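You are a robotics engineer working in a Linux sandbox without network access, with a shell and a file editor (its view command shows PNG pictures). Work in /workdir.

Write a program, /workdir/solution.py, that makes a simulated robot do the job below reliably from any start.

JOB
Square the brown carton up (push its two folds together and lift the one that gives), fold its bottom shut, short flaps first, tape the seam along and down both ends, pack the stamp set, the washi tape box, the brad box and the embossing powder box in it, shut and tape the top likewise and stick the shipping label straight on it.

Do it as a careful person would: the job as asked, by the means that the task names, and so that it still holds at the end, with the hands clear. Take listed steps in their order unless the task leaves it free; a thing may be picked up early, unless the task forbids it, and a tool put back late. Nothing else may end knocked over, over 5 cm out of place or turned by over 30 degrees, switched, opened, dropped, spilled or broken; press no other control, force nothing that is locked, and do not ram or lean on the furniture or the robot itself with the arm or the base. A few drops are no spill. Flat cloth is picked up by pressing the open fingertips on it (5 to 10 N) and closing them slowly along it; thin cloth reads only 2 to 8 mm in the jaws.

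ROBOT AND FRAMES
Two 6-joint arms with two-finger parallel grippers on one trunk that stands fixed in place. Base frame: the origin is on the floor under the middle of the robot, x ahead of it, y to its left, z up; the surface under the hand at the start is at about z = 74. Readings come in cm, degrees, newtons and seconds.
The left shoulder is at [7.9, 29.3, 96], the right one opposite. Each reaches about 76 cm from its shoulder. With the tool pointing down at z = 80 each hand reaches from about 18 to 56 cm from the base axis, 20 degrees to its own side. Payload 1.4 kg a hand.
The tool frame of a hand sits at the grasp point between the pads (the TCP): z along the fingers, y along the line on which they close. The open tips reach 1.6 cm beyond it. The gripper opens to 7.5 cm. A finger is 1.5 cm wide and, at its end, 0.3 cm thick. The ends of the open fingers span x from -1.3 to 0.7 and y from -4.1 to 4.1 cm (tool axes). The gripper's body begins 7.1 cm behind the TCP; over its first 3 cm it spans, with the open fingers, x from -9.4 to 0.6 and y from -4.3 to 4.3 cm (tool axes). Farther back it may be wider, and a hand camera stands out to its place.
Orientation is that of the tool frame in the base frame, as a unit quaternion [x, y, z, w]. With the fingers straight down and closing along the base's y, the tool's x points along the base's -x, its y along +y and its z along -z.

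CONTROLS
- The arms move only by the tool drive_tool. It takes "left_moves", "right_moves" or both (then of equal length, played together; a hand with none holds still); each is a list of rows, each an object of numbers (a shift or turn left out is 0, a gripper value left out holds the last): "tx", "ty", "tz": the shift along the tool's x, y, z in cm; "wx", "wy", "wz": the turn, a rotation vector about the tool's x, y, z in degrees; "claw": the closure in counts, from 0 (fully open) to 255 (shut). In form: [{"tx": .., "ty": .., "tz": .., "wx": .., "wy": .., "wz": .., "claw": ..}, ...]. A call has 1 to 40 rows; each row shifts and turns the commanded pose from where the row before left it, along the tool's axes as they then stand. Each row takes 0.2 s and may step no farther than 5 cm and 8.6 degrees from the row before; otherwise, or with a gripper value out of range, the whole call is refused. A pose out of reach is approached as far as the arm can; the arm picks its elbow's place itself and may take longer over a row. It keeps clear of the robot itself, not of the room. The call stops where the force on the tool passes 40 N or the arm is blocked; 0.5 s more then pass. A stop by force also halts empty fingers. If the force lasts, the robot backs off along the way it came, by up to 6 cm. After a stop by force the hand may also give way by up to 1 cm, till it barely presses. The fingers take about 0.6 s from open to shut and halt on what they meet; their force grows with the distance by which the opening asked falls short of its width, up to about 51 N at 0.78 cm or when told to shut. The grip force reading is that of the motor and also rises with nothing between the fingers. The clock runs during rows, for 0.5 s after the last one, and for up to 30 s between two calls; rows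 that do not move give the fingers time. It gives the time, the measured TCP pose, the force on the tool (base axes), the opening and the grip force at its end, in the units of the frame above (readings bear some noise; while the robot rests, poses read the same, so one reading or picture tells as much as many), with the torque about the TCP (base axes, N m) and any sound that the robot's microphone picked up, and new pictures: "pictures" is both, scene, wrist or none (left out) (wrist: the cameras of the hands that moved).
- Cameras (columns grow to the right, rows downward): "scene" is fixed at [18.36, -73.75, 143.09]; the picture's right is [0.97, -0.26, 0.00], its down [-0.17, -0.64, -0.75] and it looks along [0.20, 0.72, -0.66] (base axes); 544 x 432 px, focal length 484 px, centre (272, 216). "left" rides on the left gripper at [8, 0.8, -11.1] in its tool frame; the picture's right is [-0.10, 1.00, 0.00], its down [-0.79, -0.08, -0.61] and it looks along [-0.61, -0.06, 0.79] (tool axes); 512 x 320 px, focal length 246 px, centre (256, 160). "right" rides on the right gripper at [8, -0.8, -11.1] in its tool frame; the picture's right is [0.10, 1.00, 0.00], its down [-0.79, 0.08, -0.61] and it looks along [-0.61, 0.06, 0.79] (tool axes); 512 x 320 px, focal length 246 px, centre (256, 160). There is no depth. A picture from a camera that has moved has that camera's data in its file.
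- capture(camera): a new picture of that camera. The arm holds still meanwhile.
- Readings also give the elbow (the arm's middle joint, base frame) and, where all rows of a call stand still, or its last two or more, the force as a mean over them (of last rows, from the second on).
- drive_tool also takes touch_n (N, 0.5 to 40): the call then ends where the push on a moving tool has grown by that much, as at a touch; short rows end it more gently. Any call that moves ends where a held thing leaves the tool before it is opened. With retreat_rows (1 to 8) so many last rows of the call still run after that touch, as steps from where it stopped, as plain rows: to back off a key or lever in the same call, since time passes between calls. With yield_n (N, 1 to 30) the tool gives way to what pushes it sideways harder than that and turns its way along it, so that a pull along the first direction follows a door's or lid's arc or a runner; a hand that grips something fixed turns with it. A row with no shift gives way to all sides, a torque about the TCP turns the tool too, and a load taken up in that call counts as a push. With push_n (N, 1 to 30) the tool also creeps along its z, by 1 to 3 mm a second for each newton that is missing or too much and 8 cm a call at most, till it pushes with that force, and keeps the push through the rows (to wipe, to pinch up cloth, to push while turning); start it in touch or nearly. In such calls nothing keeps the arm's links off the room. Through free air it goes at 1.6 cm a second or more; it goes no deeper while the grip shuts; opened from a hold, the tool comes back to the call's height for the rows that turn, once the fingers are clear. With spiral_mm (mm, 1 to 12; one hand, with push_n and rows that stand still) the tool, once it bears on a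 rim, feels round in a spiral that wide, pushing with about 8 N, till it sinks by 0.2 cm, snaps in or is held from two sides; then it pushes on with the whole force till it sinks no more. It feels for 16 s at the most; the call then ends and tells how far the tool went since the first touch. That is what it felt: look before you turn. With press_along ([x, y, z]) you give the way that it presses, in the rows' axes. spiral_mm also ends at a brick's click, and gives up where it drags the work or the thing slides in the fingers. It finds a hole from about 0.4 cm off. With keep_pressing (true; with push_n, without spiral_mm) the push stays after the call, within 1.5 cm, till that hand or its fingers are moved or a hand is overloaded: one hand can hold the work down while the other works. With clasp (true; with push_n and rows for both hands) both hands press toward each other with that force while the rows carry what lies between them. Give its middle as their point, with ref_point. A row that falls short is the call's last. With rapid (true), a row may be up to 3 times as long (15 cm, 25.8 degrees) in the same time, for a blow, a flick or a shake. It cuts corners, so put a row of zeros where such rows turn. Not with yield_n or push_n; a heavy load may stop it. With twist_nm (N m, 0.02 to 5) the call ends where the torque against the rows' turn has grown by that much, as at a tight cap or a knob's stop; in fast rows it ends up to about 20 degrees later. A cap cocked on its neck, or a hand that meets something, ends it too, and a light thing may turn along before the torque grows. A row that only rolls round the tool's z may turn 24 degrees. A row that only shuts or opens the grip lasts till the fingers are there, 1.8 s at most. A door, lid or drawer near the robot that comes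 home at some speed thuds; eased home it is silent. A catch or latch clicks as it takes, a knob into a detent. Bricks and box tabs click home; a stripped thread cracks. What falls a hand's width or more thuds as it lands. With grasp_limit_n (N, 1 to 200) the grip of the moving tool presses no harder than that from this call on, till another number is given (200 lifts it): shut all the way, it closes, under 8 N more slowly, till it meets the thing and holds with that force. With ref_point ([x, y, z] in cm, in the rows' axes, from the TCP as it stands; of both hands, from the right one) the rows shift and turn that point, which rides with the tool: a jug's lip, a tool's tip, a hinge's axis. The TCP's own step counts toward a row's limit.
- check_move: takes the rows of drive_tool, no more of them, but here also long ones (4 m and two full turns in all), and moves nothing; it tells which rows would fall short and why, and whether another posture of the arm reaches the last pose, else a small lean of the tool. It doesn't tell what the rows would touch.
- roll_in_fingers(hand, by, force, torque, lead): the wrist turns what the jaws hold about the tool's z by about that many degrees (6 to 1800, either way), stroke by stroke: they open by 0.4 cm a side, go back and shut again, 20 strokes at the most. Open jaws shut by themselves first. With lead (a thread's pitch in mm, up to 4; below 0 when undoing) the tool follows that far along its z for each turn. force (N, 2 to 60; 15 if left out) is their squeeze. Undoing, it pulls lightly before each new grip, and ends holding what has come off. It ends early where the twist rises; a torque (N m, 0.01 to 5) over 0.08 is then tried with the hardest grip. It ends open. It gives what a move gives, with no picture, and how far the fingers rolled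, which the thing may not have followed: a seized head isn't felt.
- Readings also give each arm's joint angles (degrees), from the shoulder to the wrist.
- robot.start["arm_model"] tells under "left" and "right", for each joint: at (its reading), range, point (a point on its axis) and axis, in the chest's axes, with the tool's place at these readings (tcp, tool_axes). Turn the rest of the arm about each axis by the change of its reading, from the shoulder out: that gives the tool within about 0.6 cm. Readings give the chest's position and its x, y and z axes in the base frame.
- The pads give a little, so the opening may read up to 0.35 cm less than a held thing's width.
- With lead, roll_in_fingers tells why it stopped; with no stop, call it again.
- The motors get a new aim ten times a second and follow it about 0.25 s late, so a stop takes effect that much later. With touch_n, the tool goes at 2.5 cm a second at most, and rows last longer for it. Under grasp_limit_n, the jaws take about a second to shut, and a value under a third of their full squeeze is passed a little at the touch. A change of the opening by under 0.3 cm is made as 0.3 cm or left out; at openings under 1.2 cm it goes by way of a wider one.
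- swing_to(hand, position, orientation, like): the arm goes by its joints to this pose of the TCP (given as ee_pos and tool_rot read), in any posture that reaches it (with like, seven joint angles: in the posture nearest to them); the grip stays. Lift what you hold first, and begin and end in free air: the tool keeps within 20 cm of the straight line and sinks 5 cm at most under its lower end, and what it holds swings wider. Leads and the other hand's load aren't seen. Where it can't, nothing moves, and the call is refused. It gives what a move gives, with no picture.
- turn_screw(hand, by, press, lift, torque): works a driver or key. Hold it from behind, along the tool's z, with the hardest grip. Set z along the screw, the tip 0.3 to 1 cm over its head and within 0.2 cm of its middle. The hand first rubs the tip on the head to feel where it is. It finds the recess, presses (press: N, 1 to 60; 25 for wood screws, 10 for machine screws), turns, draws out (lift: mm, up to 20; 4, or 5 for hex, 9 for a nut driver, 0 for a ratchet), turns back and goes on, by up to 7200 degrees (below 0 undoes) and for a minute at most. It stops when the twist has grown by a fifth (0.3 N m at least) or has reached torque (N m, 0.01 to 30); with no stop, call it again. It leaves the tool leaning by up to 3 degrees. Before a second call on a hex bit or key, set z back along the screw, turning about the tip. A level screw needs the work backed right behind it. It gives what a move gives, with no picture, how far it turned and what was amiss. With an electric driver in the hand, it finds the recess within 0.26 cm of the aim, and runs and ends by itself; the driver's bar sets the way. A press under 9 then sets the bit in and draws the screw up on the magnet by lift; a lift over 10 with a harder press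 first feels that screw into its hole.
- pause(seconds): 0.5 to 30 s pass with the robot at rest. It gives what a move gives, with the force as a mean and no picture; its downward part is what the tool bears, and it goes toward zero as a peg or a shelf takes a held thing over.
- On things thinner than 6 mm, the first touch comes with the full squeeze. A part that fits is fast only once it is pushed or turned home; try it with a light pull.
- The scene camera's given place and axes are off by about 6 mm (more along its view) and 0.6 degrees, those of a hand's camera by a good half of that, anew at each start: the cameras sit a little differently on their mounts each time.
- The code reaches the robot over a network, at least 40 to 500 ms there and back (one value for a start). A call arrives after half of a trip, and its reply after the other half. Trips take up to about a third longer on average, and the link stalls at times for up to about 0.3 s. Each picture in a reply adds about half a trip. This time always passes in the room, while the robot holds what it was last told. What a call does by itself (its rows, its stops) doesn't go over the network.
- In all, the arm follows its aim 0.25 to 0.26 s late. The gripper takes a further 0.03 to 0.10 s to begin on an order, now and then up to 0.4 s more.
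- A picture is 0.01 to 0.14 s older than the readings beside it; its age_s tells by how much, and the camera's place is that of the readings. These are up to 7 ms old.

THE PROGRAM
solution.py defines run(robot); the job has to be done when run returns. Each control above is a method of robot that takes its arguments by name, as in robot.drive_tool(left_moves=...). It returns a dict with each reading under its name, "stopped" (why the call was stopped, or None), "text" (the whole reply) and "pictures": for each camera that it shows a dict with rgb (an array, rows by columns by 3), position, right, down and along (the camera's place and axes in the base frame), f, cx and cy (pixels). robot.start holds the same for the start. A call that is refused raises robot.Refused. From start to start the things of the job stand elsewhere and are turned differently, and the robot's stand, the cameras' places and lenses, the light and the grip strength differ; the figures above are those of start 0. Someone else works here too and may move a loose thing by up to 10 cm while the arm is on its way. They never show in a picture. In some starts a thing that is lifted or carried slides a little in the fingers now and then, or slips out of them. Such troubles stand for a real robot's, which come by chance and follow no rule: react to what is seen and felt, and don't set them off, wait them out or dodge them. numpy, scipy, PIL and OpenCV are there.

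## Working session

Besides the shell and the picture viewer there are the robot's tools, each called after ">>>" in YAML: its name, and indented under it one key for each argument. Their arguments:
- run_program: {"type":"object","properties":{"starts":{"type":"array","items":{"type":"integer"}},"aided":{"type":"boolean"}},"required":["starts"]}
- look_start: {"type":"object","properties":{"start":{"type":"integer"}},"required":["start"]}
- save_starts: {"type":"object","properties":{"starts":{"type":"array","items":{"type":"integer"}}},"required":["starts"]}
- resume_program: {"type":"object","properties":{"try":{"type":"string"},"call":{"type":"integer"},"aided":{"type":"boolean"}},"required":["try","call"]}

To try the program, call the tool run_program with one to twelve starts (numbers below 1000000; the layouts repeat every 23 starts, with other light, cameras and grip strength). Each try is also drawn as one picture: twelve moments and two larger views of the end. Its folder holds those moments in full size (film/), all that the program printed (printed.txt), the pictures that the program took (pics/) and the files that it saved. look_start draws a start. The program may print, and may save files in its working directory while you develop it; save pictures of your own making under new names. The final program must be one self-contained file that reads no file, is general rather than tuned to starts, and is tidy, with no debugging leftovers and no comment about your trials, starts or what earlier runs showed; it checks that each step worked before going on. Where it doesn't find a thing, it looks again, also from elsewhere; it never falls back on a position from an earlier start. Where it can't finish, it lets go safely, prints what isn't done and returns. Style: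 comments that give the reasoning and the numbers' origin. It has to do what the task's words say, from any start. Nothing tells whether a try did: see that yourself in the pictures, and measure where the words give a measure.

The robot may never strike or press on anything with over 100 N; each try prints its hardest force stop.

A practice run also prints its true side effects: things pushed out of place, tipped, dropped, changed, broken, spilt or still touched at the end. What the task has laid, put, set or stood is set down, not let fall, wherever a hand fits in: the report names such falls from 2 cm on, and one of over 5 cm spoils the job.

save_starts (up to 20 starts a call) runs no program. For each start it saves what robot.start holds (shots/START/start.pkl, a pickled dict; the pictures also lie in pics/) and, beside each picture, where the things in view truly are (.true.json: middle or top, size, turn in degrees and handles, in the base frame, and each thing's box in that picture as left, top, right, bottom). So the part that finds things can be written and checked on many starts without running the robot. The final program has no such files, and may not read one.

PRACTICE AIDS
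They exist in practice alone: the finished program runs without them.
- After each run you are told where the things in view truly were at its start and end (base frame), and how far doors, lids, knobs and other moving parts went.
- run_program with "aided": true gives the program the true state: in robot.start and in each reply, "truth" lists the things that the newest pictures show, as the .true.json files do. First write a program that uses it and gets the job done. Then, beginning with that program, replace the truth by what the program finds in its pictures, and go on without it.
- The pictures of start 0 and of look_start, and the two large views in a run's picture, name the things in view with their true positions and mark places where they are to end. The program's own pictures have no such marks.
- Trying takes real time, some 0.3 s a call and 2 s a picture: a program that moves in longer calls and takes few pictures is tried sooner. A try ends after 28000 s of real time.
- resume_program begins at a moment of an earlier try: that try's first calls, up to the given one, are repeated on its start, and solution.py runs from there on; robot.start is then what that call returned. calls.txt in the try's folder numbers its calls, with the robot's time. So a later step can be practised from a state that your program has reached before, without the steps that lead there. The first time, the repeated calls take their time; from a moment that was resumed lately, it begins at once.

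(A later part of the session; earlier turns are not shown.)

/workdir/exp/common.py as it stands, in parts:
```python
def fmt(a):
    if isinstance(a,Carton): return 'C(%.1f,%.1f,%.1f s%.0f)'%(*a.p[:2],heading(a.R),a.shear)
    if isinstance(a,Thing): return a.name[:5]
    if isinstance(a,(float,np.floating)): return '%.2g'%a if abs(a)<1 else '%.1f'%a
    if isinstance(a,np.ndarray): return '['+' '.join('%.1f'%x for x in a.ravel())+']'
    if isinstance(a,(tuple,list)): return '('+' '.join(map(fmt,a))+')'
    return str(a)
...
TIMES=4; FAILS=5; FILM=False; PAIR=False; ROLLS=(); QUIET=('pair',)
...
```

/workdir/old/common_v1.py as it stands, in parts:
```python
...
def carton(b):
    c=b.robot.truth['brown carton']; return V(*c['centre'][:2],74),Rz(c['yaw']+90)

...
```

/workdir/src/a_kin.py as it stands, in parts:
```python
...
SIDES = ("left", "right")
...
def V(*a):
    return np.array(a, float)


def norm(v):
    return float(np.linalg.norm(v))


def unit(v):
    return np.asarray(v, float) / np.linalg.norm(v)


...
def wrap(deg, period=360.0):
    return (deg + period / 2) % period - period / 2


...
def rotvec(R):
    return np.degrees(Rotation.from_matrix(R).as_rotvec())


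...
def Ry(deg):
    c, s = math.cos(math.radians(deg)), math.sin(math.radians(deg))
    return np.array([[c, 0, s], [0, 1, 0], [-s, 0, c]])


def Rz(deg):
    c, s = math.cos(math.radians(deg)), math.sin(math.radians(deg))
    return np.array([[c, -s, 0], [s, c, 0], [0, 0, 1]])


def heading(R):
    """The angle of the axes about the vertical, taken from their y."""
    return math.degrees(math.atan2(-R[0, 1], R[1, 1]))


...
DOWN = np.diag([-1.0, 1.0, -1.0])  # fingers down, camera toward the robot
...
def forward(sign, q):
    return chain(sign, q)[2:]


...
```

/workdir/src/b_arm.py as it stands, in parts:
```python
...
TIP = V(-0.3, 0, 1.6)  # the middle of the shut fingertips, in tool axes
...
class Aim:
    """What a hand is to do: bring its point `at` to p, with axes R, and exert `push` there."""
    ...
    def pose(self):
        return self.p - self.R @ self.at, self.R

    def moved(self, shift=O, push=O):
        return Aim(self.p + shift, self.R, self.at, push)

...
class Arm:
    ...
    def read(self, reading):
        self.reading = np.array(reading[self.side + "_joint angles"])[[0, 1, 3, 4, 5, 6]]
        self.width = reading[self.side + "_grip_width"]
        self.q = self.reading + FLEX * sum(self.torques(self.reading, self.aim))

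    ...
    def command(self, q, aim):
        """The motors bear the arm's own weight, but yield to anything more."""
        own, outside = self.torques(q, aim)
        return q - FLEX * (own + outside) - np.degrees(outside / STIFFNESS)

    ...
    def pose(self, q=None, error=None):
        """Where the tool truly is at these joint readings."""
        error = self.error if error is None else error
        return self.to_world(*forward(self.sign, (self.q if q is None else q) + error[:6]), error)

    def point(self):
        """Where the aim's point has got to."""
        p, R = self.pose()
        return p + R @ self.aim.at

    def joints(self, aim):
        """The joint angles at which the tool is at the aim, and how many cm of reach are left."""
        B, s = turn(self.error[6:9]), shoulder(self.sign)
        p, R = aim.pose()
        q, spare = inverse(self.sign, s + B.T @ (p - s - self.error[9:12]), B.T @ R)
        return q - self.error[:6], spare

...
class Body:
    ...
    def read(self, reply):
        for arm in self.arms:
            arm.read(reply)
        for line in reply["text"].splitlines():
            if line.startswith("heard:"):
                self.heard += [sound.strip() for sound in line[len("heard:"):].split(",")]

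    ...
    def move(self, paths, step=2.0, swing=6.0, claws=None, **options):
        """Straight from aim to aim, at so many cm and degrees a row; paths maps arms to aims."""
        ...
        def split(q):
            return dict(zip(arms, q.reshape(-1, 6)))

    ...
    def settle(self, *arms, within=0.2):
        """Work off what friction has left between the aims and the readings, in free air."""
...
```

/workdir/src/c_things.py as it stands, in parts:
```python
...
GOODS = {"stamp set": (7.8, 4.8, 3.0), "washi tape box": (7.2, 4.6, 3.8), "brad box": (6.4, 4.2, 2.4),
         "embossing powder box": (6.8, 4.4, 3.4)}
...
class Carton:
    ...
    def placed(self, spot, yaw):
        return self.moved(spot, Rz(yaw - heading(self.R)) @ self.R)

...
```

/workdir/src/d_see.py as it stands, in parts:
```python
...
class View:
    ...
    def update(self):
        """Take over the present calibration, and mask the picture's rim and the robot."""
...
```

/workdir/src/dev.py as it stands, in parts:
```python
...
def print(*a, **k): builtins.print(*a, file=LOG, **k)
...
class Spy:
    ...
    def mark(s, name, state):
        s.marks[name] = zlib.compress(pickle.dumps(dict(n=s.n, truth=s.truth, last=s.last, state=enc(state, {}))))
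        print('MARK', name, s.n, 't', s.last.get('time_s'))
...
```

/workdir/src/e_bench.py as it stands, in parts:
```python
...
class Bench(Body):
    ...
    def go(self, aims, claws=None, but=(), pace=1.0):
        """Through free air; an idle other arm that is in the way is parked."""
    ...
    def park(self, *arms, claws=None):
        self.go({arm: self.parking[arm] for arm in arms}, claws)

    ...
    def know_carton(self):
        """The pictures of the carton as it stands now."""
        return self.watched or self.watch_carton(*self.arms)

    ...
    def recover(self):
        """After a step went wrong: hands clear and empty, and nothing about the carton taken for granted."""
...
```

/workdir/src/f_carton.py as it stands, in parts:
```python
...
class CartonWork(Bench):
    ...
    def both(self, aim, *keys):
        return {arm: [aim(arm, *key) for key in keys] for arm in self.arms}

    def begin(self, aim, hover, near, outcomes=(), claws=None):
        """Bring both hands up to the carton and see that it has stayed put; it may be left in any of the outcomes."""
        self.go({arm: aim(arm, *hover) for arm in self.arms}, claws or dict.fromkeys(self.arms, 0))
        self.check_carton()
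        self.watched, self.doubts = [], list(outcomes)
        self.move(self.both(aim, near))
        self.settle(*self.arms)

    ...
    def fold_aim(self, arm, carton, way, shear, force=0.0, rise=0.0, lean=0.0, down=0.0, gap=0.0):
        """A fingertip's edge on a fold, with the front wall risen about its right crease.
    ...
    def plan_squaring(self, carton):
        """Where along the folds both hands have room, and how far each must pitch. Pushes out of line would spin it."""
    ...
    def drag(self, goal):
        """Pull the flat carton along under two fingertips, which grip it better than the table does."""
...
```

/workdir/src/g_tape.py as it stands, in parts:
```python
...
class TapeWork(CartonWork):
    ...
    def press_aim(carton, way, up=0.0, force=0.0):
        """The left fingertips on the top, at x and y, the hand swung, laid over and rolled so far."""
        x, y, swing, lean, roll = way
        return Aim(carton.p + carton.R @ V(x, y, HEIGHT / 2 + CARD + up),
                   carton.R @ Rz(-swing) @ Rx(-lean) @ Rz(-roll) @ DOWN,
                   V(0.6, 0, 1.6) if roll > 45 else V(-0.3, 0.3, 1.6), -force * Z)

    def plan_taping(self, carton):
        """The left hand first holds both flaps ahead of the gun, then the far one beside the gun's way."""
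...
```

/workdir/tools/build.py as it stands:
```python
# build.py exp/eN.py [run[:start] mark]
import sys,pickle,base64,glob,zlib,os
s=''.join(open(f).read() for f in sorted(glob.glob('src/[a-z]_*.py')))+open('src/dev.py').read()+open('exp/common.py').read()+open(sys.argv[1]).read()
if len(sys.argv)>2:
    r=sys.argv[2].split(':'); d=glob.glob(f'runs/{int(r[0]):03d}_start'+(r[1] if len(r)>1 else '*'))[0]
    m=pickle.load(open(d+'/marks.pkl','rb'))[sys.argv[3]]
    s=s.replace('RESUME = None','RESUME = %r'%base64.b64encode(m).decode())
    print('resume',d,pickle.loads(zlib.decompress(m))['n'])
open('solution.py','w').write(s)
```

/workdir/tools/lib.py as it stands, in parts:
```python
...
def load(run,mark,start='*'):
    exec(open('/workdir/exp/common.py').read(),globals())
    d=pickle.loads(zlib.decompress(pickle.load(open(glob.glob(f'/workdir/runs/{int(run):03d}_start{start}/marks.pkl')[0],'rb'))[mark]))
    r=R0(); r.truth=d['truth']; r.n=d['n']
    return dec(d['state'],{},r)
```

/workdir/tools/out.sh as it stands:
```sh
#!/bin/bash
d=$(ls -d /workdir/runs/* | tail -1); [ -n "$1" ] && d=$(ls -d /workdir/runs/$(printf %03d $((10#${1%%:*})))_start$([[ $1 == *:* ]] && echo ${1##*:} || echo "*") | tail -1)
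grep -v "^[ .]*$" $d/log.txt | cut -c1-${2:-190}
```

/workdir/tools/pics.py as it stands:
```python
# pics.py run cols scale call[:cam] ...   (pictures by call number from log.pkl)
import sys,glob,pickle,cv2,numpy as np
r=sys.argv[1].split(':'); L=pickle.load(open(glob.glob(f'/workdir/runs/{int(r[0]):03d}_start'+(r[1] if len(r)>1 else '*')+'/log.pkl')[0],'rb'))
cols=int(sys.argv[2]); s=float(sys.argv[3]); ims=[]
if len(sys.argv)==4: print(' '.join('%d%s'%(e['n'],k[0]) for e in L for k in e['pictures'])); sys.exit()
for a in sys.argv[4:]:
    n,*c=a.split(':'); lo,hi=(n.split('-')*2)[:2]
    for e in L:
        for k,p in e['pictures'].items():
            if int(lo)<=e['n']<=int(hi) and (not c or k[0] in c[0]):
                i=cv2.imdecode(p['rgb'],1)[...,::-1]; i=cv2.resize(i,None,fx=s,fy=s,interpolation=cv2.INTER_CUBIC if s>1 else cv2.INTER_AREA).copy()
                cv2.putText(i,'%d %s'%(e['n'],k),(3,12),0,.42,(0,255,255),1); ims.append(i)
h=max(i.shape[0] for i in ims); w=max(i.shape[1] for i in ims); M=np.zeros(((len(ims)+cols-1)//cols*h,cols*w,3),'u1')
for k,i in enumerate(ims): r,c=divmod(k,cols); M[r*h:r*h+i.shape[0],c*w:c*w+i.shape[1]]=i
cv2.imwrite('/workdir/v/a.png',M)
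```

```bash
cd /workdir; export OMP_NUM_THREADS=1 OPENBLAS_NUM_THREADS=1; tools/out.sh 097:13 200 | grep -v 'heard: rip' | sed -n '/MARK shut1/,$p' | grep -v carried | cut -c1-170 | head -80; cat > /tmp/t.py <<'E'
exec(open('/workdir/tools/lib.py').read())
for st,pl in ((2,(41.8,-19.5,35.6)),(15,(44.1,-17.9,35.4)),(15,(44.2,-17.9,35.2)),(13,(42,-18,35))):
    b=load(97,'shut1',st); b.carton=c=b.carton.placed(pl[:2],pl[2]); b.gun.p=None
    ways,r=b.plan_taping(c); print(st,ways,r)
    for w in ways:
        a=b.press_aim(c,w,0,15); q=b.left.joints(a)[0]; k=b.left.command(q,a); P=forward(1,q); Q=forward(1,k)
        print('   ',np.round(q),np.round(k-q,1),round(norm(P[0]-Q[0]),1),round(norm(rotvec(P[1].T@Q[1])),1))
E
python /tmp/t.py
```

```text
   real 209 s cpu 80 MARK shut1 256 t 591.8
#256 bring -0.4 C(46.0,-14.0,42.0 s90) 2.1 
#265 clamp 21.2 ((38 15) (30 60)) [-0.2 0.2 -0.2] [0.1 -0.2 -0.0] 
#274 watch C(46.1,-14.0,41.4 s90) 0.38 [51.0 99.0 54.0 99.0] true(45.8,-13.8,85.9,41.8) s89 b:96/99/53/53 t:1/-0/1/1
#286 seize tape  2.2 [-0.0 0.0 -0.4] 
#294 watch C(46.1,-13.9,41.2 s90) 0.36 [51.0 99.0 54.0 99.0] true(45.8,-13.8,85.9,41.8) s89 b:96/99/53/53 t:1/-0/1/1
#294 gun -0.88 2.0 3 lateral error -0.65
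   >>#325 ['heard: snap']
#342 watch C(46.5,-14.0,41.8 s90) 0.39 [90.0 99.0 90.0 99.0] true(46.3,-13.8,85.9,42.8) s89 b:96/99/91/91 t:1/-0/0/1
   real 199 s cpu 82 MARK taped1 342 t 820.6
   real 0 s cpu 0 MARK flip 342 t 820.6
#342 bring -89.3 C(40.0,-14.0,-5.0 s90) 2.5 
#351 clamp 21.0 ((38 15) (30 60)) [-0.0 0.3 -0.1] [-0.1 -0.2 -0.3] 
#360 watch C(39.9,-13.9,-4.8 s90) 0.42 [0.0 0.0 0.0 0.0] true(39.9,-13.7,85.9,-5.1) s89 b:96/99/91/91 t:1/-0/0/2
#367 clamp 20.9 ((38 45) (47 65)) [0.0 0.0 0.0] [-0.1 -0.2 0.0] 
#376 watch C(39.7,-13.9,-5.0 s90) 0.35 [0.0 0.0 0.0 0.0] true(39.4,-13.8,81.3,-5.1) s89 b:95/98/91/91 t:1/-0/0/1
#376 followed stamp [30.9 12.4 -50.0] 
#386 clamp 20.9 ((38 45) (47 65)) [0.1 0.1 -0.1] [-0.2 -0.2 0.2] 
#395 watch C(40.3,-14.0,-5.1 s90) 0.42 [0.0 0.0 0.0 0.0] true(40.0,-13.8,79.0,-5.9) s89 b:94/97/90/90 t:1/-0/0/1
#395 followed stamp [31.9 10.7 -43.8] 
   real 103 s cpu 41 MARK over 395 t 950.3
#410 watch C(40.2,-13.8,-5.2 s90) 0.49 [0.0 -26.0 0.0 -26.0] true(39.8,-13.5,79.0,-6.2) s89 b:94/97/90/90 t:-24/-25/0/1
#410 flaps [0.0 -27.0 0.0 -27.0] true(39.8,-13.5,79.0,-6.2) s89 b:94/97/90/90 t:-24/-25/0/1
   real 28 s cpu 13 MARK spread 410 t 982.1
#413 relay stamp [32.2 10.7 -40.8] 81 8 (left ((-15 0 0) 3.6) ([26.3 -1.5 -90.0] 0)) 2.9 
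#420 seize stamp 4.8 [0.1 -0.1 -0.0] 
   >>#421 ['stopped in row 4 (left hand): the held thing left the tool; the commanded pose is now the measured one']
Trying again: stopped in row 4 (left hand): the held thing left the tool; the commanded pose is now the measured one
#431 watch C(40.3,-13.7,-6.0 s90) 0.49 [0.0 -27.0 0.0 -27.0] true(39.8,-13.5,79.0,-6.2) s89 b:94/97/90/90 t:-24/-25/0/1
#434 relay stamp [31.9 10.4 -47.5] 82 8 (left ((-15 0 0) 4.0) ([26.3 -1.5 -90.0] 0)) 3.1 
#442 seize stamp 4.8 [0.2 -0.1 -0.1] 
#461 seize stamp 4.8 [-0.0 -0.0 -0.1] 
#472 slot stamp [-0.3 0.3 0.4] 
#475 inside stamp 33.0 
   real 81 s cpu 18 MARK stamp 475 t 1119.2
#478 relay washi [28.8 20.3 1.3] 173 8 (left ((15 0 0) 4.0) ([26.3 13.5 60.0] 0)) 4.0 
#484 seize washi 4.4 [-0.1 0.1 -0.0] 
#506 seize washi 4.4 [0.2 -0.2 -0.1] 
#518 slot washi [-0.4 0.1 0.4] 
#521 inside washi 35.8 
   real 49 s cpu 9 MARK washi 521 t 1202.0
#524 relay brad  [46.9 7.6 85.9] 93 7 (left ((-15 0 180) 2.1) ([31.3 16.0 -60.0] 0)) 3.1 
#533 seize brad  4.1 [-0.1 0.0 -0.2] 
#554 seize brad  4.1 [0.0 -0.1 0.1] 
#565 slot brad  [-0.1 -0.6 3.2] 
#570 slot brad  [-0.2 -0.1 1.7] 
#573 slot brad  [-0.2 0.1 2.5] 
#578 slot brad  [-0.3 -0.5 3.2] 
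Trying again: the brad box does not go down
#597 watch C(38.9,-13.5,-4.7 s90) 0.4 [0.0 -27.0 0.0 -27.0] true(38.7,-13.2,79.0,-5.3) s89 b:90/90/90/90 t:-24/-25/0/-1
#598 inside brad  0 
#600 inside brad  0 
#602 inside brad  0 
#604 inside brad  0 
#619 seize brad  4.1 [-0.1 -0.2 -0.4] 
#630 slot brad  [-0.2 -0.5 2.9] 
#634 slot brad  [-0.3 -0.4 2.9] 
#637 slot brad  [-0.1 -0.3 2.9] 
#642 slot brad  [-0.2 0.3 1.6] 
Trying again: the brad box does not go down
#661 watch C(37.6,-13.0,-3.6 s90) 0.45 [0.0 -27.0 0.0 -27.0] true(37.3,-12.8,79.0,-3.9) s89 b:90/90/90/90 t:-24/-25/0/-2
#662 inside brad  0 
#664 inside brad  0 
#666 inside brad  0 
#668 inside brad  0 
#683 seize brad  4.1 [0.1 -0.1 -0.4] 
#695 slot brad  [-0.1 -0.8 4.8] 
#697 slot brad  [0.0 0.1 4.8] 
#701 slot brad  [-0.2 0.3 4.8] 
#703 slot brad  [-0.0 0.2 4.7] 
Trying again: the brad box does not go down
   >>#713 ['stopped in row 1 (right hand): the force on the tool passed its limit at 40 N (the readings are from after the stop); the commanded pose is now the measured o
"solution.py", line 2169, in set_down
    self.let_go(arm, 6.5)
    ~~~~~~~~~~~^^^^^^^^^^
  File "solution.py", line 1282, in let_go
    self.grip({arm: opening})
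    ~~~~~~~~~^^^^^^^^^^^^^^^^
  File "solution.py", line 493, in grip
    self.play({arm: [forward(arm.sign, arm.sent)] * 2 for arm in claws}, claws, **options)
2 ((0, 6, 0, 40, 90), (5.6, 6, 40, 77, 90)) 1.50843770549295
    [54. 37. 74. 30. 89. -2.] [ 0.   5.7  4.1 11.7  0.2 -0.1] 11.5 21.4
    [ 33.  38. 100. -21.  31. -23.] [ 0.   5.5  3.9 13.7  6.2 -0.1] 11.8 23.8
15 ((0, 6, 0, 40, 90), (5.6, 6, 40, 77, 90)) 2.8066990331879587
    [51. 37. 75. 28. 88. -5.] [ 0.   5.7  4.1 11.7  0.4 -0. ] 11.6 21.4
    [ 30.  39.  96. -17.  29. -28.] [ 0.   5.5  3.8 12.7  7.1 -0. ] 11.6 23.1
15 ((0, 6, 0, 40, 90), (5.6, 6, 40, 77, 90)) 2.7039177476165244
    [51. 37. 75. 28. 88. -5.] [ 0.   5.7  4.1 11.7  0.4 -0. ] 11.6 21.4
    [ 30.  39.  96. -17.  29. -28.] [ 0.   5.5  3.8 12.6  7.2 -0. ] 11.5 23.1
13 ((0, 6, 0, 40, 90), (5.6, 6, 40, 77, 90)) 0.6301951293804109
    [55. 31. 84. 22. 90.  1.] [ 0.   5.4  4.  11.5 -0.1  0. ] 11.4 20.9
    [ 33.  33. 107. -27.  31. -22.] [ 0.   5.2  3.8 13.4  6.6 -0. ] 11.2 23.3
```

```bash
cd /workdir; export OMP_NUM_THREADS=1 OPENBLAS_NUM_THREADS=1; cat > exp/e1.py <<'E'
QUIET=('pair','check','watch'); TIMES=1
def lag(arm):
    P,Q=forward(arm.sign,arm.reading),forward(arm.sign,arm.sent); return norm(P[0]-Q[0]),norm(rotvec(P[1].T@Q[1]))
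def main(b):
    b.know_carton(); b.drag(b.carton.placed((36,-28),0)); b.know_carton(); b.robot.mark('dragged',b)
    L,R=b.arms
    for rep,mode in enumerate('BCBCAB'):
        carton=b.carton; found=dict.fromkeys(b.arms,O); ways,rating=b.plan_squaring(carton)
        def aim(arm,*state,up=0):
            a=b.fold_aim(arm,carton,ways[arm],*state); return a.moved(found[arm]+up*Z,a.push)
        lean=30*(mode=='B')
        def start(arm,up,down=0): return aim(arm,2,0,0,lean,down,0.7,up=up)
        try:
            b.begin(start,(8,),(1,),(),{a:ways[a][2] for a in b.arms})
            b.move(b.both(start,(0,4)),step=.5)
            found={a:(a.point()-a.aim.p)*Z for a in b.arms}; print(mode,list(ways.values()),'touch',*found.values(),L.pose()[1][:,2])
            if mode=='C':
                b.move({L:start(L,.5),R:start(R,0,7)},step=.3); b.move({L:start(L,.2)},step=.3); b.settle(L,within=.1); print('  hover',L.point()-aim(L,2).p)
            for gap in (0,-.7,-1.5):
                k=(0.7-gap)/2.2
                b.move({L:aim(L,2,0,0,0,0,gap,up=.2) if mode=='C' else aim(L,2,3*k,0,lean,4,gap),R:start(R,0,7)},step=.25)
                print('  gap',gap,L.point()-aim(L,2).p,R.point()-aim(R,2).p,b.robot.last['left_contact_force'])
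            b.move({L:aim(L,2,3,0,0,4,L.point()[1]-aim(L,2).p[1])},step=.4,swing=4)
            print('  seated',L.point()-aim(L,2).p,R.point()-aim(R,2).p)
            for p in ((7,2),(13,10)):
                b.move({a:aim(a,2,f,0,0,7) for a,f in zip(b.arms,p)},step=.4); print('  push',L.point()-aim(L,2).p,R.point()-aim(R,2).p,lag(L),lag(R))
            b.move({a:aim(a,2,0,0,0,2) for a in b.arms}); b.move({a:aim(a,2,0,0,0,0,1,up=6) for a in b.arms})
        except Trouble as e: print('TROUBLE',e); b.recover()
        b.watched=[]; b.know_carton(); print(fmt(b.carton))
    b.park(R); p=b.carton.p*(1,1,0)+V(6,6,75.1)
    for ramp in ((15,),(20,),(5,10,13,15,17,19,21,23,25,28)):
        A=lambda up,f=0: Aim(p+up*Z,Rz(-45)@Ry(-45)@DOWN,TIP,-f*Z)
        b.go({L:A(5)},{L:0}); b.move({L:A(0,1)},step=.6)
        for f in ramp:
            s0=None
            try: b.move({L:A(0,f)}); print('ramp',f,lag(L))
            except Stopped as e: print('ramp',f,e); break
        b.move({L:A(0)}); b.move({L:A(5)})
E
python tools/build.py exp/e1.py 097:5 staged
```

```text
resume runs/097_start5 67
```

>>> resume_program:
  try: "097_start5"
  call: 67
  aided: true

```text
start 5: the program ran to its end; ended at 482 s after 189 calls; force stops 4, the hardest at 40 N; side effects: tape gun was pushed out of place; picture: runs/098_start5/film.png
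truly, at the start (base frame, cm): brown carton middle [42.5, -20.8, 74.2], turned -90.0 degrees; stamp set middle [40.9, -5.5, 75.5], turned 5.0 degrees; brown carton inside top [38.3, -20.8, 81.3], turned -90.0 degrees; washi tape box middle [37.2, 6.5, 75.9], turned 82.0 degrees; brad box middle [60.1, -11.7, 75.2], turned 122.0 degrees; embossing powder box middle [51.8, 6.2, 75.7], turned 171.0 degrees; shipping label middle [61.0, 1.2, 81.5], turned -90.0 degrees; brown carton back bottom flap middle [34.1, -34.7, 75.1], turned to 0.0 degrees (shut 90.0, open 0.0); brown carton back wall middle [42.5, -34.7, 75.1], turned to 178.0 degrees (shut 90.0, open 0.0); brown carton front bottom flap middle [34.1, -20.8, 74.2], turned to 0.0 degrees (shut 90.0, open 0.0); brown carton left bottom flap middle [34.5, -17.7, 74.8], turned to 0.0 degrees (shut 90.0, open 0.0); brown carton left wall middle [42.5, -17.7, 74.8], turned to 2.0 degrees (shut 90.0, open 0.0); brown carton back top flap middle [50.9, -34.7, 75.1], turned to 0.0 degrees (shut 90.0, open 0.0); brown carton front top flap middle [50.9, -20.8, 74.2], turned to 0.0 degrees (shut 90.0, open 0.0); brown carton left top flap middle [50.5, -17.7, 74.8], turned to 0.0 degrees (shut 90.0, open 0.0); red tape gun middle [47.4, -56.9, 76.9], turned 10.0 degrees
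truly, at the end (base frame, cm): stamp set middle [43.1, -2.2, 75.5], turned -9.0 degrees; brown carton inside top [36.0, -14.8, 81.3], turned -103.0 degrees; washi tape box middle [39.2, 4.8, 75.9], turned 83.0 degrees; brad box middle [60.1, -11.7, 75.2], turned 122.0 degrees; embossing powder box middle [51.8, 6.2, 75.7], turned 171.0 degrees; shipping label middle [61.0, 1.2, 81.5], turned -90.0 degrees; brown carton left wall middle [40.8, -12.8, 74.8], turned to 2.0 degrees (shut 90.0, open 0.0); brown carton left top flap middle [48.6, -14.6, 74.8], turned to 0.0 degrees (shut 90.0, open 0.0); brown carton front top flap middle [48.3, -17.6, 74.2], turned to 0.1 degrees (shut 90.0, open 0.0); brown carton left bottom flap middle [33.0, -11.1, 74.8], turned to 0.0 degrees (shut 90.0, open 0.0); brown carton front bottom flap middle [31.9, -13.9, 74.2], turned to 0.1 degrees (shut 90.0, open 0.0); brown carton back wall middle [37.0, -29.4, 75.1], turned to 178.0 degrees (shut 90.0, open 0.0); brown carton back top flap middle [45.2, -31.2, 75.1], turned to 0.0 degrees (shut 90.0, open 0.0); brown carton back bottom flap middle [28.9, -27.6, 75.1], turned to 0.0 degrees (shut 90.0, open 0.0); label feeder middle [63.6, 1.3, 77.7], turned -90.0 degrees; carton leaflet middle [76.9, -27.7, 87.3], turned -90.0 degrees
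truly, parts that move: brown carton back bottom flap turns from 90 (shut) to 0 (open) degrees: 0 at the start, 0 to 0 on the way, 0 at the end; brown carton back wall turns from 90 (shut) to 0 (open) degrees: 178 at the start, 178 to 178 on the way, 178 at the end; brown carton front bottom flap turns from 90 (shut) to 0 (open) degrees: 0 at the start, 0 to 0.1 on the way, 0.1 at the end; brown carton left bottom flap turns from 90 (shut) to 0 (open) degrees: 0 at the start, 0 to 0 on the way, 0 at the end; brown carton left wall turns from 90 (shut) to 0 (open) degrees: 2 at the start, 2 to 2 on the way, 2 at the end; brown carton back top flap turns from 90 (shut) to 0 (open) degrees: 0 at the start, 0 to 0 on the way, 0 at the end; brown carton front top flap turns from 90 (shut) to 0 (open) degrees: 0 at the start, 0 to 0.1 on the way, 0.1 at the end; brown carton left top flap turns from 90 (shut) to 0 (open) degrees: 0 at the start, 0 to 0 on the way, 0 at the end
recover in square # 130
recover in square # 155
recover in square # 204
recover in square # 229
```

```bash
cd /workdir; tools/out.sh "" 200
```

```text
MARK dragged 88 t 179.4
B [(-3, 30, 0.0), (-3, 0, 1.4)] touch [ 0.   -0.    1.51] [-0.   -0.    0.49] [ 0.42 -0.81 -0.41]
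  gap 0 [ 0.31 -0.01 -0.01] [-0.17 -0.85  0.08] [-0.2, 0.5, 3.9]
  gap -0.7 [-0.24 -0.61 -0.3 ] [-0.17 -0.85  0.08] [0.8, 0.6, 1.8]
  gap -1.5 [-0.69 -1.4  -0.57] [-0.17 -0.85  0.08] [-1.7, 2.0, 4.6]
  seated [-0.83 -1.51 -0.78] [-0.17 -0.85  0.08]
  push [-2.06 -1.33 -0.76] [ 0.04 -0.66  0.09] (0.3576565496538798, 0.5963141926827632) (2.041264154515228, 1.4390698407402884)
  push [-2.7  -4.64  1.75] [-0.59  3.27  0.23] (1.461343787751794, 2.192509843726385) (2.073896283993498, 4.955617078406804)
C(38.2,-24.5,-4.8 s2)
C [(-3, 30, 0.0), (-3, 0, 1.4)] touch [-0.    0.   -0.03] [ 0.   -0.    0.47] [ 0.4  -0.46 -0.79]
  hover [0.01 0.69 0.23]
  gap 0 [0.19 0.   0.47] [-0.05 -0.87  0.06] [-1.4, 1.6, 1.1]
  gap -0.7 [ 0.22 -0.57  0.49] [-0.04 -0.86  0.06] [-1.7, 1.8, 1.6]
  gap -1.5 [ 0.2  -1.49  0.59] [-0.04 -0.86  0.06] [-1.4, 1.6, 0.6]
  seated [ 0.02 -1.92  0.65] [-0.04 -0.86  0.06]
  push [-0.5  -2.01  0.75] [ 0.05 -0.8   0.07] (2.75098177181104, 4.561660429187108) (1.956428071999965, 1.5588907243651156)
   >>#130 ['stopped in row 6 (right hand): the force on the tool passed its limit at 40 N (the readings are from after the stop); the commanded pose is now the measured one']
TROUBLE stopped in row 6 (right hand): the force on the tool passed its limit at 40 N (the readings are from after the stop); the commanded pose is now the measured one
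#140 followed stamp [42.8 -3.7 -6.7] 
C(38.4,-22.8,-5.8 s2)
B [(-3, 30, 0.0), (-3, 0, 1.4)] touch [ 0.   -0.    3.97] [ 0.   -0.    0.45] [ 0.38 -0.86 -0.34]
  gap 0 [-0.96  0.85 -2.16] [ 0.22 -1.15  0.05] [1.2, -1.1, -1.4]
  gap -0.7 [-1.26  0.06 -2.01] [ 0.22 -1.15  0.05] [-0.3, 1.4, -0.8]
  gap -1.5 [-1.46 -0.94 -1.77] [ 0.22 -1.15  0.05] [-0.4, 0.3, 0.6]
  seated [-1.45 -0.73 -1.5 ] [ 0.24 -1.12  0.06]
  push [-2.72 -0.83 -1.62] [ 0.31 -0.88  0.08] (0.6355181192852345, 1.4345091295655752) (1.9953422863238086, 1.8852941195237978)
   >>#155 ['stopped in row 6 (right hand): the force on the tool passed its limit at 40 N (the readings are from after the stop); the commanded pose is now the measured one']
TROUBLE stopped in row 6 (right hand): the force on the tool passed its limit at 40 N (the readings are from after the stop); the commanded pose is now the measured one
#165 followed stamp [43.5 -2.0 -7.4] 
#165 followed washi [38.7 5.8 83.2] 
C(38.1,-20.8,-8.6 s2)
C [(-3, 30, 0.0), (-3, 0, 1.4)] touch [-0.    0.   -0.08] [-0.   -0.    0.45] [ 0.36 -0.49 -0.79]
  hover [0.26 0.65 0.3 ]
  gap 0 [0.04 0.23 0.06] [-0.16 -0.86  0.06] [-1.4, 1.2, 1.2]
  gap -0.7 [-0.06 -0.42  0.08] [-0.16 -0.86  0.06] [-0.1, 0.8, 1.2]
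  gap -1.5 [-0.08 -1.1   0.13] [-0.16 -0.86  0.06] [0.2, 2.5, 1.0]
  seated [-0.04 -1.16  0.18] [-0.21 -0.89  0.02]
  push [-0.25 -1.01  0.14] [-0.09 -0.68 -0.01] (3.167599144341205, 5.765287413599983) (1.5507946276040745, 1.1233921060587582)
  push [-0.37 -1.    0.08] [-0.18 -0.82 -0.05] (4.4040675243597045, 9.531782324023405) (4.767183250710968, 10.998477165979583)
C(38.4,-21.5,-8.0 s2)
A [(-3, 30, 0.0), (-3, 0, 1.4)] touch [-0.    0.   -0.07] [-0.   -0.    0.44] [ 0.37 -0.49 -0.79]
  gap 0 [-0.53  1.15 -0.02] [-0.2  -0.83  0.04] [-4.3, 8.5, 12.6]
  gap -0.7 [-0.45  0.73 -0.02] [-0.2  -0.83  0.04] [-2.7, 8.9, 11.5]
   >>#204 ['stopped in row 3 (left hand): the force on the tool passed its limit at 40 N (the readings are from after the stop); the commanded pose is now the measured one']
TROUBLE stopped in row 3 (left hand): the force on the tool passed its limit at 40 N (the readings are from after the stop); the commanded pose is now the measured one
C(38.2,-21.6,-8.2 s2)
B [(-3, 30, 0.0), (-3, 0, 1.4)] touch [ 0. -0.  3.] [ 0.   -0.    0.42] [ 0.34 -0.86 -0.37]
  gap 0 [-0.33  0.13 -0.64] [ 0.66 -1.35  0.06] [1.3, -1.0, 0.5]
  gap -0.7 [-1.01 -0.35 -1.12] [ 0.66 -1.35  0.06] [-1.0, 1.1, 1.6]
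  gap -1.5 [-1.28 -1.38 -1.13] [ 0.66 -1.35  0.06] [-1.1, 0.8, 2.7]
  seated [-1.84 -1.2  -1.5 ] [ 0.66 -1.35  0.06]
  push [-3.09 -0.82 -1.63] [ 0.76 -1.19  0.09] (0.6653424250793651, 0.8888460096952338) (2.2366206050804682, 3.0065265494444815)
   >>#229 ['stopped in row 6 (right hand): the force on the tool passed its limit at 40 N (the readings are from after the stop); the commanded pose is now the measured one']
TROUBLE stopped in row 6 (right hand): the force on the tool passed its limit at 40 N (the readings are from after the stop); the commanded pose is now the measured one
#239 followed washi [39.9 4.7 -97.1] 
C(38.3,-21.2,-9.1 s2)
   >>#243 ['stopped in row 10 (left hand): the arm was blocked (hand on something outside); the commanded pose is now the measured one']
ramp 15 stopped in row 10 (left hand): the arm was blocked (hand on something outside); the commanded pose is now the measured one
   >>#248 ['stopped in row 13 (left hand): the arm was blocked (hand on something outside); the commanded pose is now the measured one']
ramp 20 stopped in row 13 (left hand): the arm was blocked (hand on something outside); the commanded pose is now the measured one
ramp 5 (6.028774886764105, 7.919073953839679)
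   >>#254 ['stopped in row 4 (left hand): the arm was blocked (hand on something outside); the commanded pose is now the measured one']
ramp 10 stopped in row 4 (left hand): the arm was blocked (hand on something outside); the commanded pose is now the measured one
```

```bash
cd /workdir; export OMP_NUM_THREADS=1 OPENBLAS_NUM_THREADS=1; cat > tools/inside.py <<'E'
# inside.py run:start lo hi : true places of the boxes in the carton's frame
exec(open('/workdir/tools/lib.py').read())
import sys
r,s=sys.argv[1].split(':'); T={}; last=None
for e in pickle.load(open(glob.glob(f'/workdir/runs/{int(r):03d}_start{s}/log.pkl')[0],'rb')):
    T.update({t['name']:t for t in e['truth'] or []})
    if int(sys.argv[2])<=e['n']<=int(sys.argv[3]):
        l,rr=[V(*T['brown carton %s wall'%k]['centre']) for k in SIDES]; y=unit((l-rr)*np.sign((l-rr)[1])*(1,1,0)); R=np.c_[np.cross(y,Z),y,Z]; m=(l+rr)/2
        o='C %s %.0f '%(np.round(m[:2],1),heading(R))+' '.join('%s%s/%.0f/%.0f'%(n[:2],np.round(R.T@(V(*T[n]['centre'])-m)+(0,0,4.8),1),wrap(T[n]['yaw']-heading(R)-90,180),T[n]['tilt']) for n in GOODS if n in T and norm((V(*T[n]['centre'])-m)[:2])<10)
        if o!=last: print(e['n'],o)
        last=o
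E
python tools/inside.py 97:13 460 704; python tools/pics.py 097:13 3 0.8 519-520 557-562 598
```

```text
464 C [ 39.8 -13.6] -6 st[-0.3 -3.1 20.1]/2/22
475 C [ 39.8 -13.6] -6 st[ 3.5 -5.   2.2]/1/2
509 C [ 39.8 -13.6] -6 st[ 3.5 -5.   2.2]/1/2 wa[-1.   1.6 20.5]/1/22
510 C [ 39.8 -13.6] -6 st[ 3.5 -5.   2.2]/1/2 wa[-1.   1.6 20.4]/1/22
521 C [ 39.7 -13.6] -6 st[ 3.4 -5.   2.2]/2/2 wa[-2.8  1.2  2.5]/1/6
557 C [ 39.7 -13.6] -6 st[ 3.4 -5.   2.2]/2/2 wa[-2.8  1.2  2.5]/1/6 br[-0.7 -3.4 19.3]/1/22
594 C [ 38.7 -13.2] -5 st[ 3.3 -5.   2. ]/2/0 wa[-2.8  1.1  2.3]/1/4
622 C [ 38.7 -13.2] -5 st[ 3.3 -5.   2. ]/2/0 wa[-2.8  1.1  2.3]/1/4 br[-0.8 -3.9 19.9]/1/23
658 C [ 37.3 -12.8] -4 st[ 3.4 -5.   2. ]/2/0 wa[-2.9  1.2  2.3]/-2/4
686 C [ 37.3 -12.8] -4 st[ 3.4 -5.   2. ]/2/0 wa[-2.9  1.2  2.3]/-2/4 br[ 0.7 -2.4 16.4]/54/74
```

View /workdir/v/a.png

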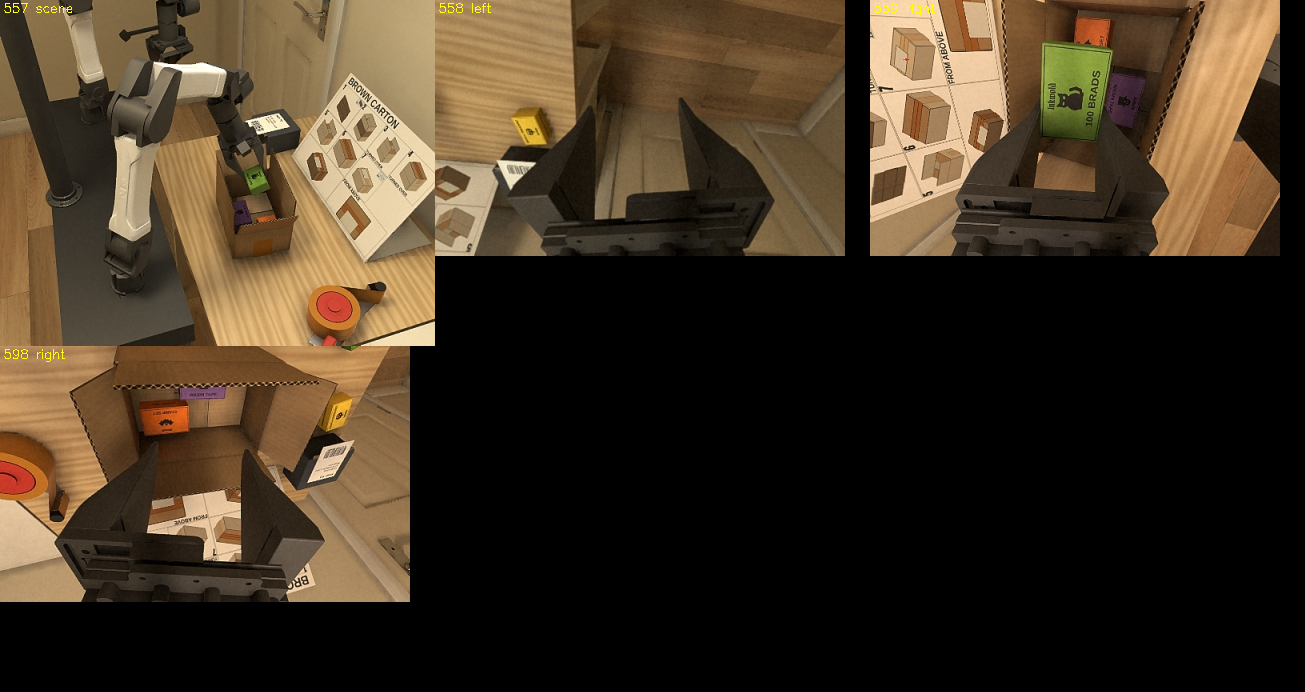

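```bash
cd /workdir; export OMP_NUM_THREADS=1 OPENBLAS_NUM_THREADS=1; python tools/inside.py 76:13 540 700 2>&1 | tail -8; cat runs/076*/printed.txt | cut -c1-150 | head -20
```

```text
553 C [ 41.6 -14. ] 16 st[ 3.2 -5.5  2. ]/-0/0 wa[-3.3  0.9  2.3]/1/4 br[-2.1 -6.   1.7]/3/0 em[3.  2.  2.2]/-0/5
596 C [ 41.6 -14.1] 16 st[ 3.2 -5.5  2. ]/-1/0 wa[-3.3  0.8  2.3]/0/4 br[-2.  -6.1  1.7]/3/0 em[3.  1.9 2.1]/-1/5
601 C [ 41.6 -14.1] 16 st[ 3.2 -5.5  2. ]/-1/0 wa[-3.3  0.8  2.3]/0/4 br[-2.  -6.   1.7]/3/0 em[3.  1.9 2.1]/-1/5
618 C [ 41.6 -14.1] 16 st[ 3.3 -5.4  2. ]/-0/0 wa[-3.3  1.   2.3]/-0/3 br[-2.1 -6.   1.7]/3/0 em[3.  2.  2.1]/-0/5
661 C [ 41.6 -14. ] 16 st[ 3.2 -5.5  2. ]/-0/0 wa[-3.3  0.9  2.3]/-0/3 br[-2.1 -6.   1.7]/3/0 em[3.  2.  2.1]/-0/5
662 C [ 41.4 -14. ] 17 st[ 3.2 -5.4  2. ]/-0/0 wa[-3.2  0.9  2.3]/-1/3 br[-2.1 -6.   1.7]/2/0 em[3.2 1.9 2.1]/-1/5
666 C [ 41.4 -14. ] 17 st[ 3.2 -5.4  2. ]/-0/0 wa[-3.2  0.9  2.3]/-1/3 br[-2.1 -6.   1.7]/2/0 em[3.  2.  2.1]/-0/5
#550 ways ([-39.9 -9.6 -3.5] [19.9 -9.9 1.7]) -2.8 3.5 
#559 pair right -19.6 4.9 C(42.3,-14.3,15.9 s90) [-0.1 0.3 -0.1] 
#560 pair right -3.4 4.9 C(42.4,-14.5,15.9 s90) [-0.3 0.3 -0.3] 
#561 pair right 6.7 4.9 C(42.3,-14.4,15.9 s90) [-0.3 -0.1 -0.3] 
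#562 pair right 18.3 4.9 C(42.4,-14.5,15.9 s90) [-0.2 -0.1 -0.2] 
#563 pair right 24.0 4.7 C(42.4,-14.5,15.9 s90) [-0.2 -0.5 -0.1] 
#564 pair right 29.0 4.7 C(42.4,-14.5,15.9 s90) [-0.2 -0.6 0.0] 
#565 pair right 31.5 4.7 C(42.4,-14.5,15.9 s90) [-0.2 -0.7 0.2] 
#566 pair right 36.9 4.6 C(42.4,-14.5,15.9 s90) [-0.2 -0.5 0.1] 
#568 pair left -18.8 5.5 C(42.4,-14.5,15.9 s90) [0.2 -0.1 0.5] 
#569 pair left -8.0 5.3 C(42.3,-14.4,15.9 s90) [0.1 0.1 0.0] 
#570 pair left 2.4 5.2 C(42.3,-14.4,15.9 s90) [0.1 0.1 -0.0] 
#571 pair left 11.8 5.2 C(42.3,-14.4,15.9 s90) [-0.0 0.2 0.1] 
#572 pair left 18.3 4.9 C(42.3,-14.4,15.9 s90) [-0.0 0.4 -0.0] 
#573 pair left 23.8 4.8 C(42.3,-14.4,15.9 s90) [-0.1 0.5 0.0] 
#574 pair left 28.9 4.7 C(42.3,-14.4,15.9 s90) [-0.1 0.6 0.0] 
#575 pair left 32.2 4.7 C(42.3,-14.5,15.9 s90) [-0.0 0.6 0.1] 
#576 pair left 38.7 4.7 C(42.3,-14.4,15.9 s90) [-0.1 0.5 0.1] 
#577 pair left 44.3 4.6 C(42.3,-14.4,15.9 s90) [-0.1 0.4 0.1] 
#578 pair left 51.5 4.5 C(42.3,-14.4,15.9 s90) [-0.0 0.4 0.1] 
```

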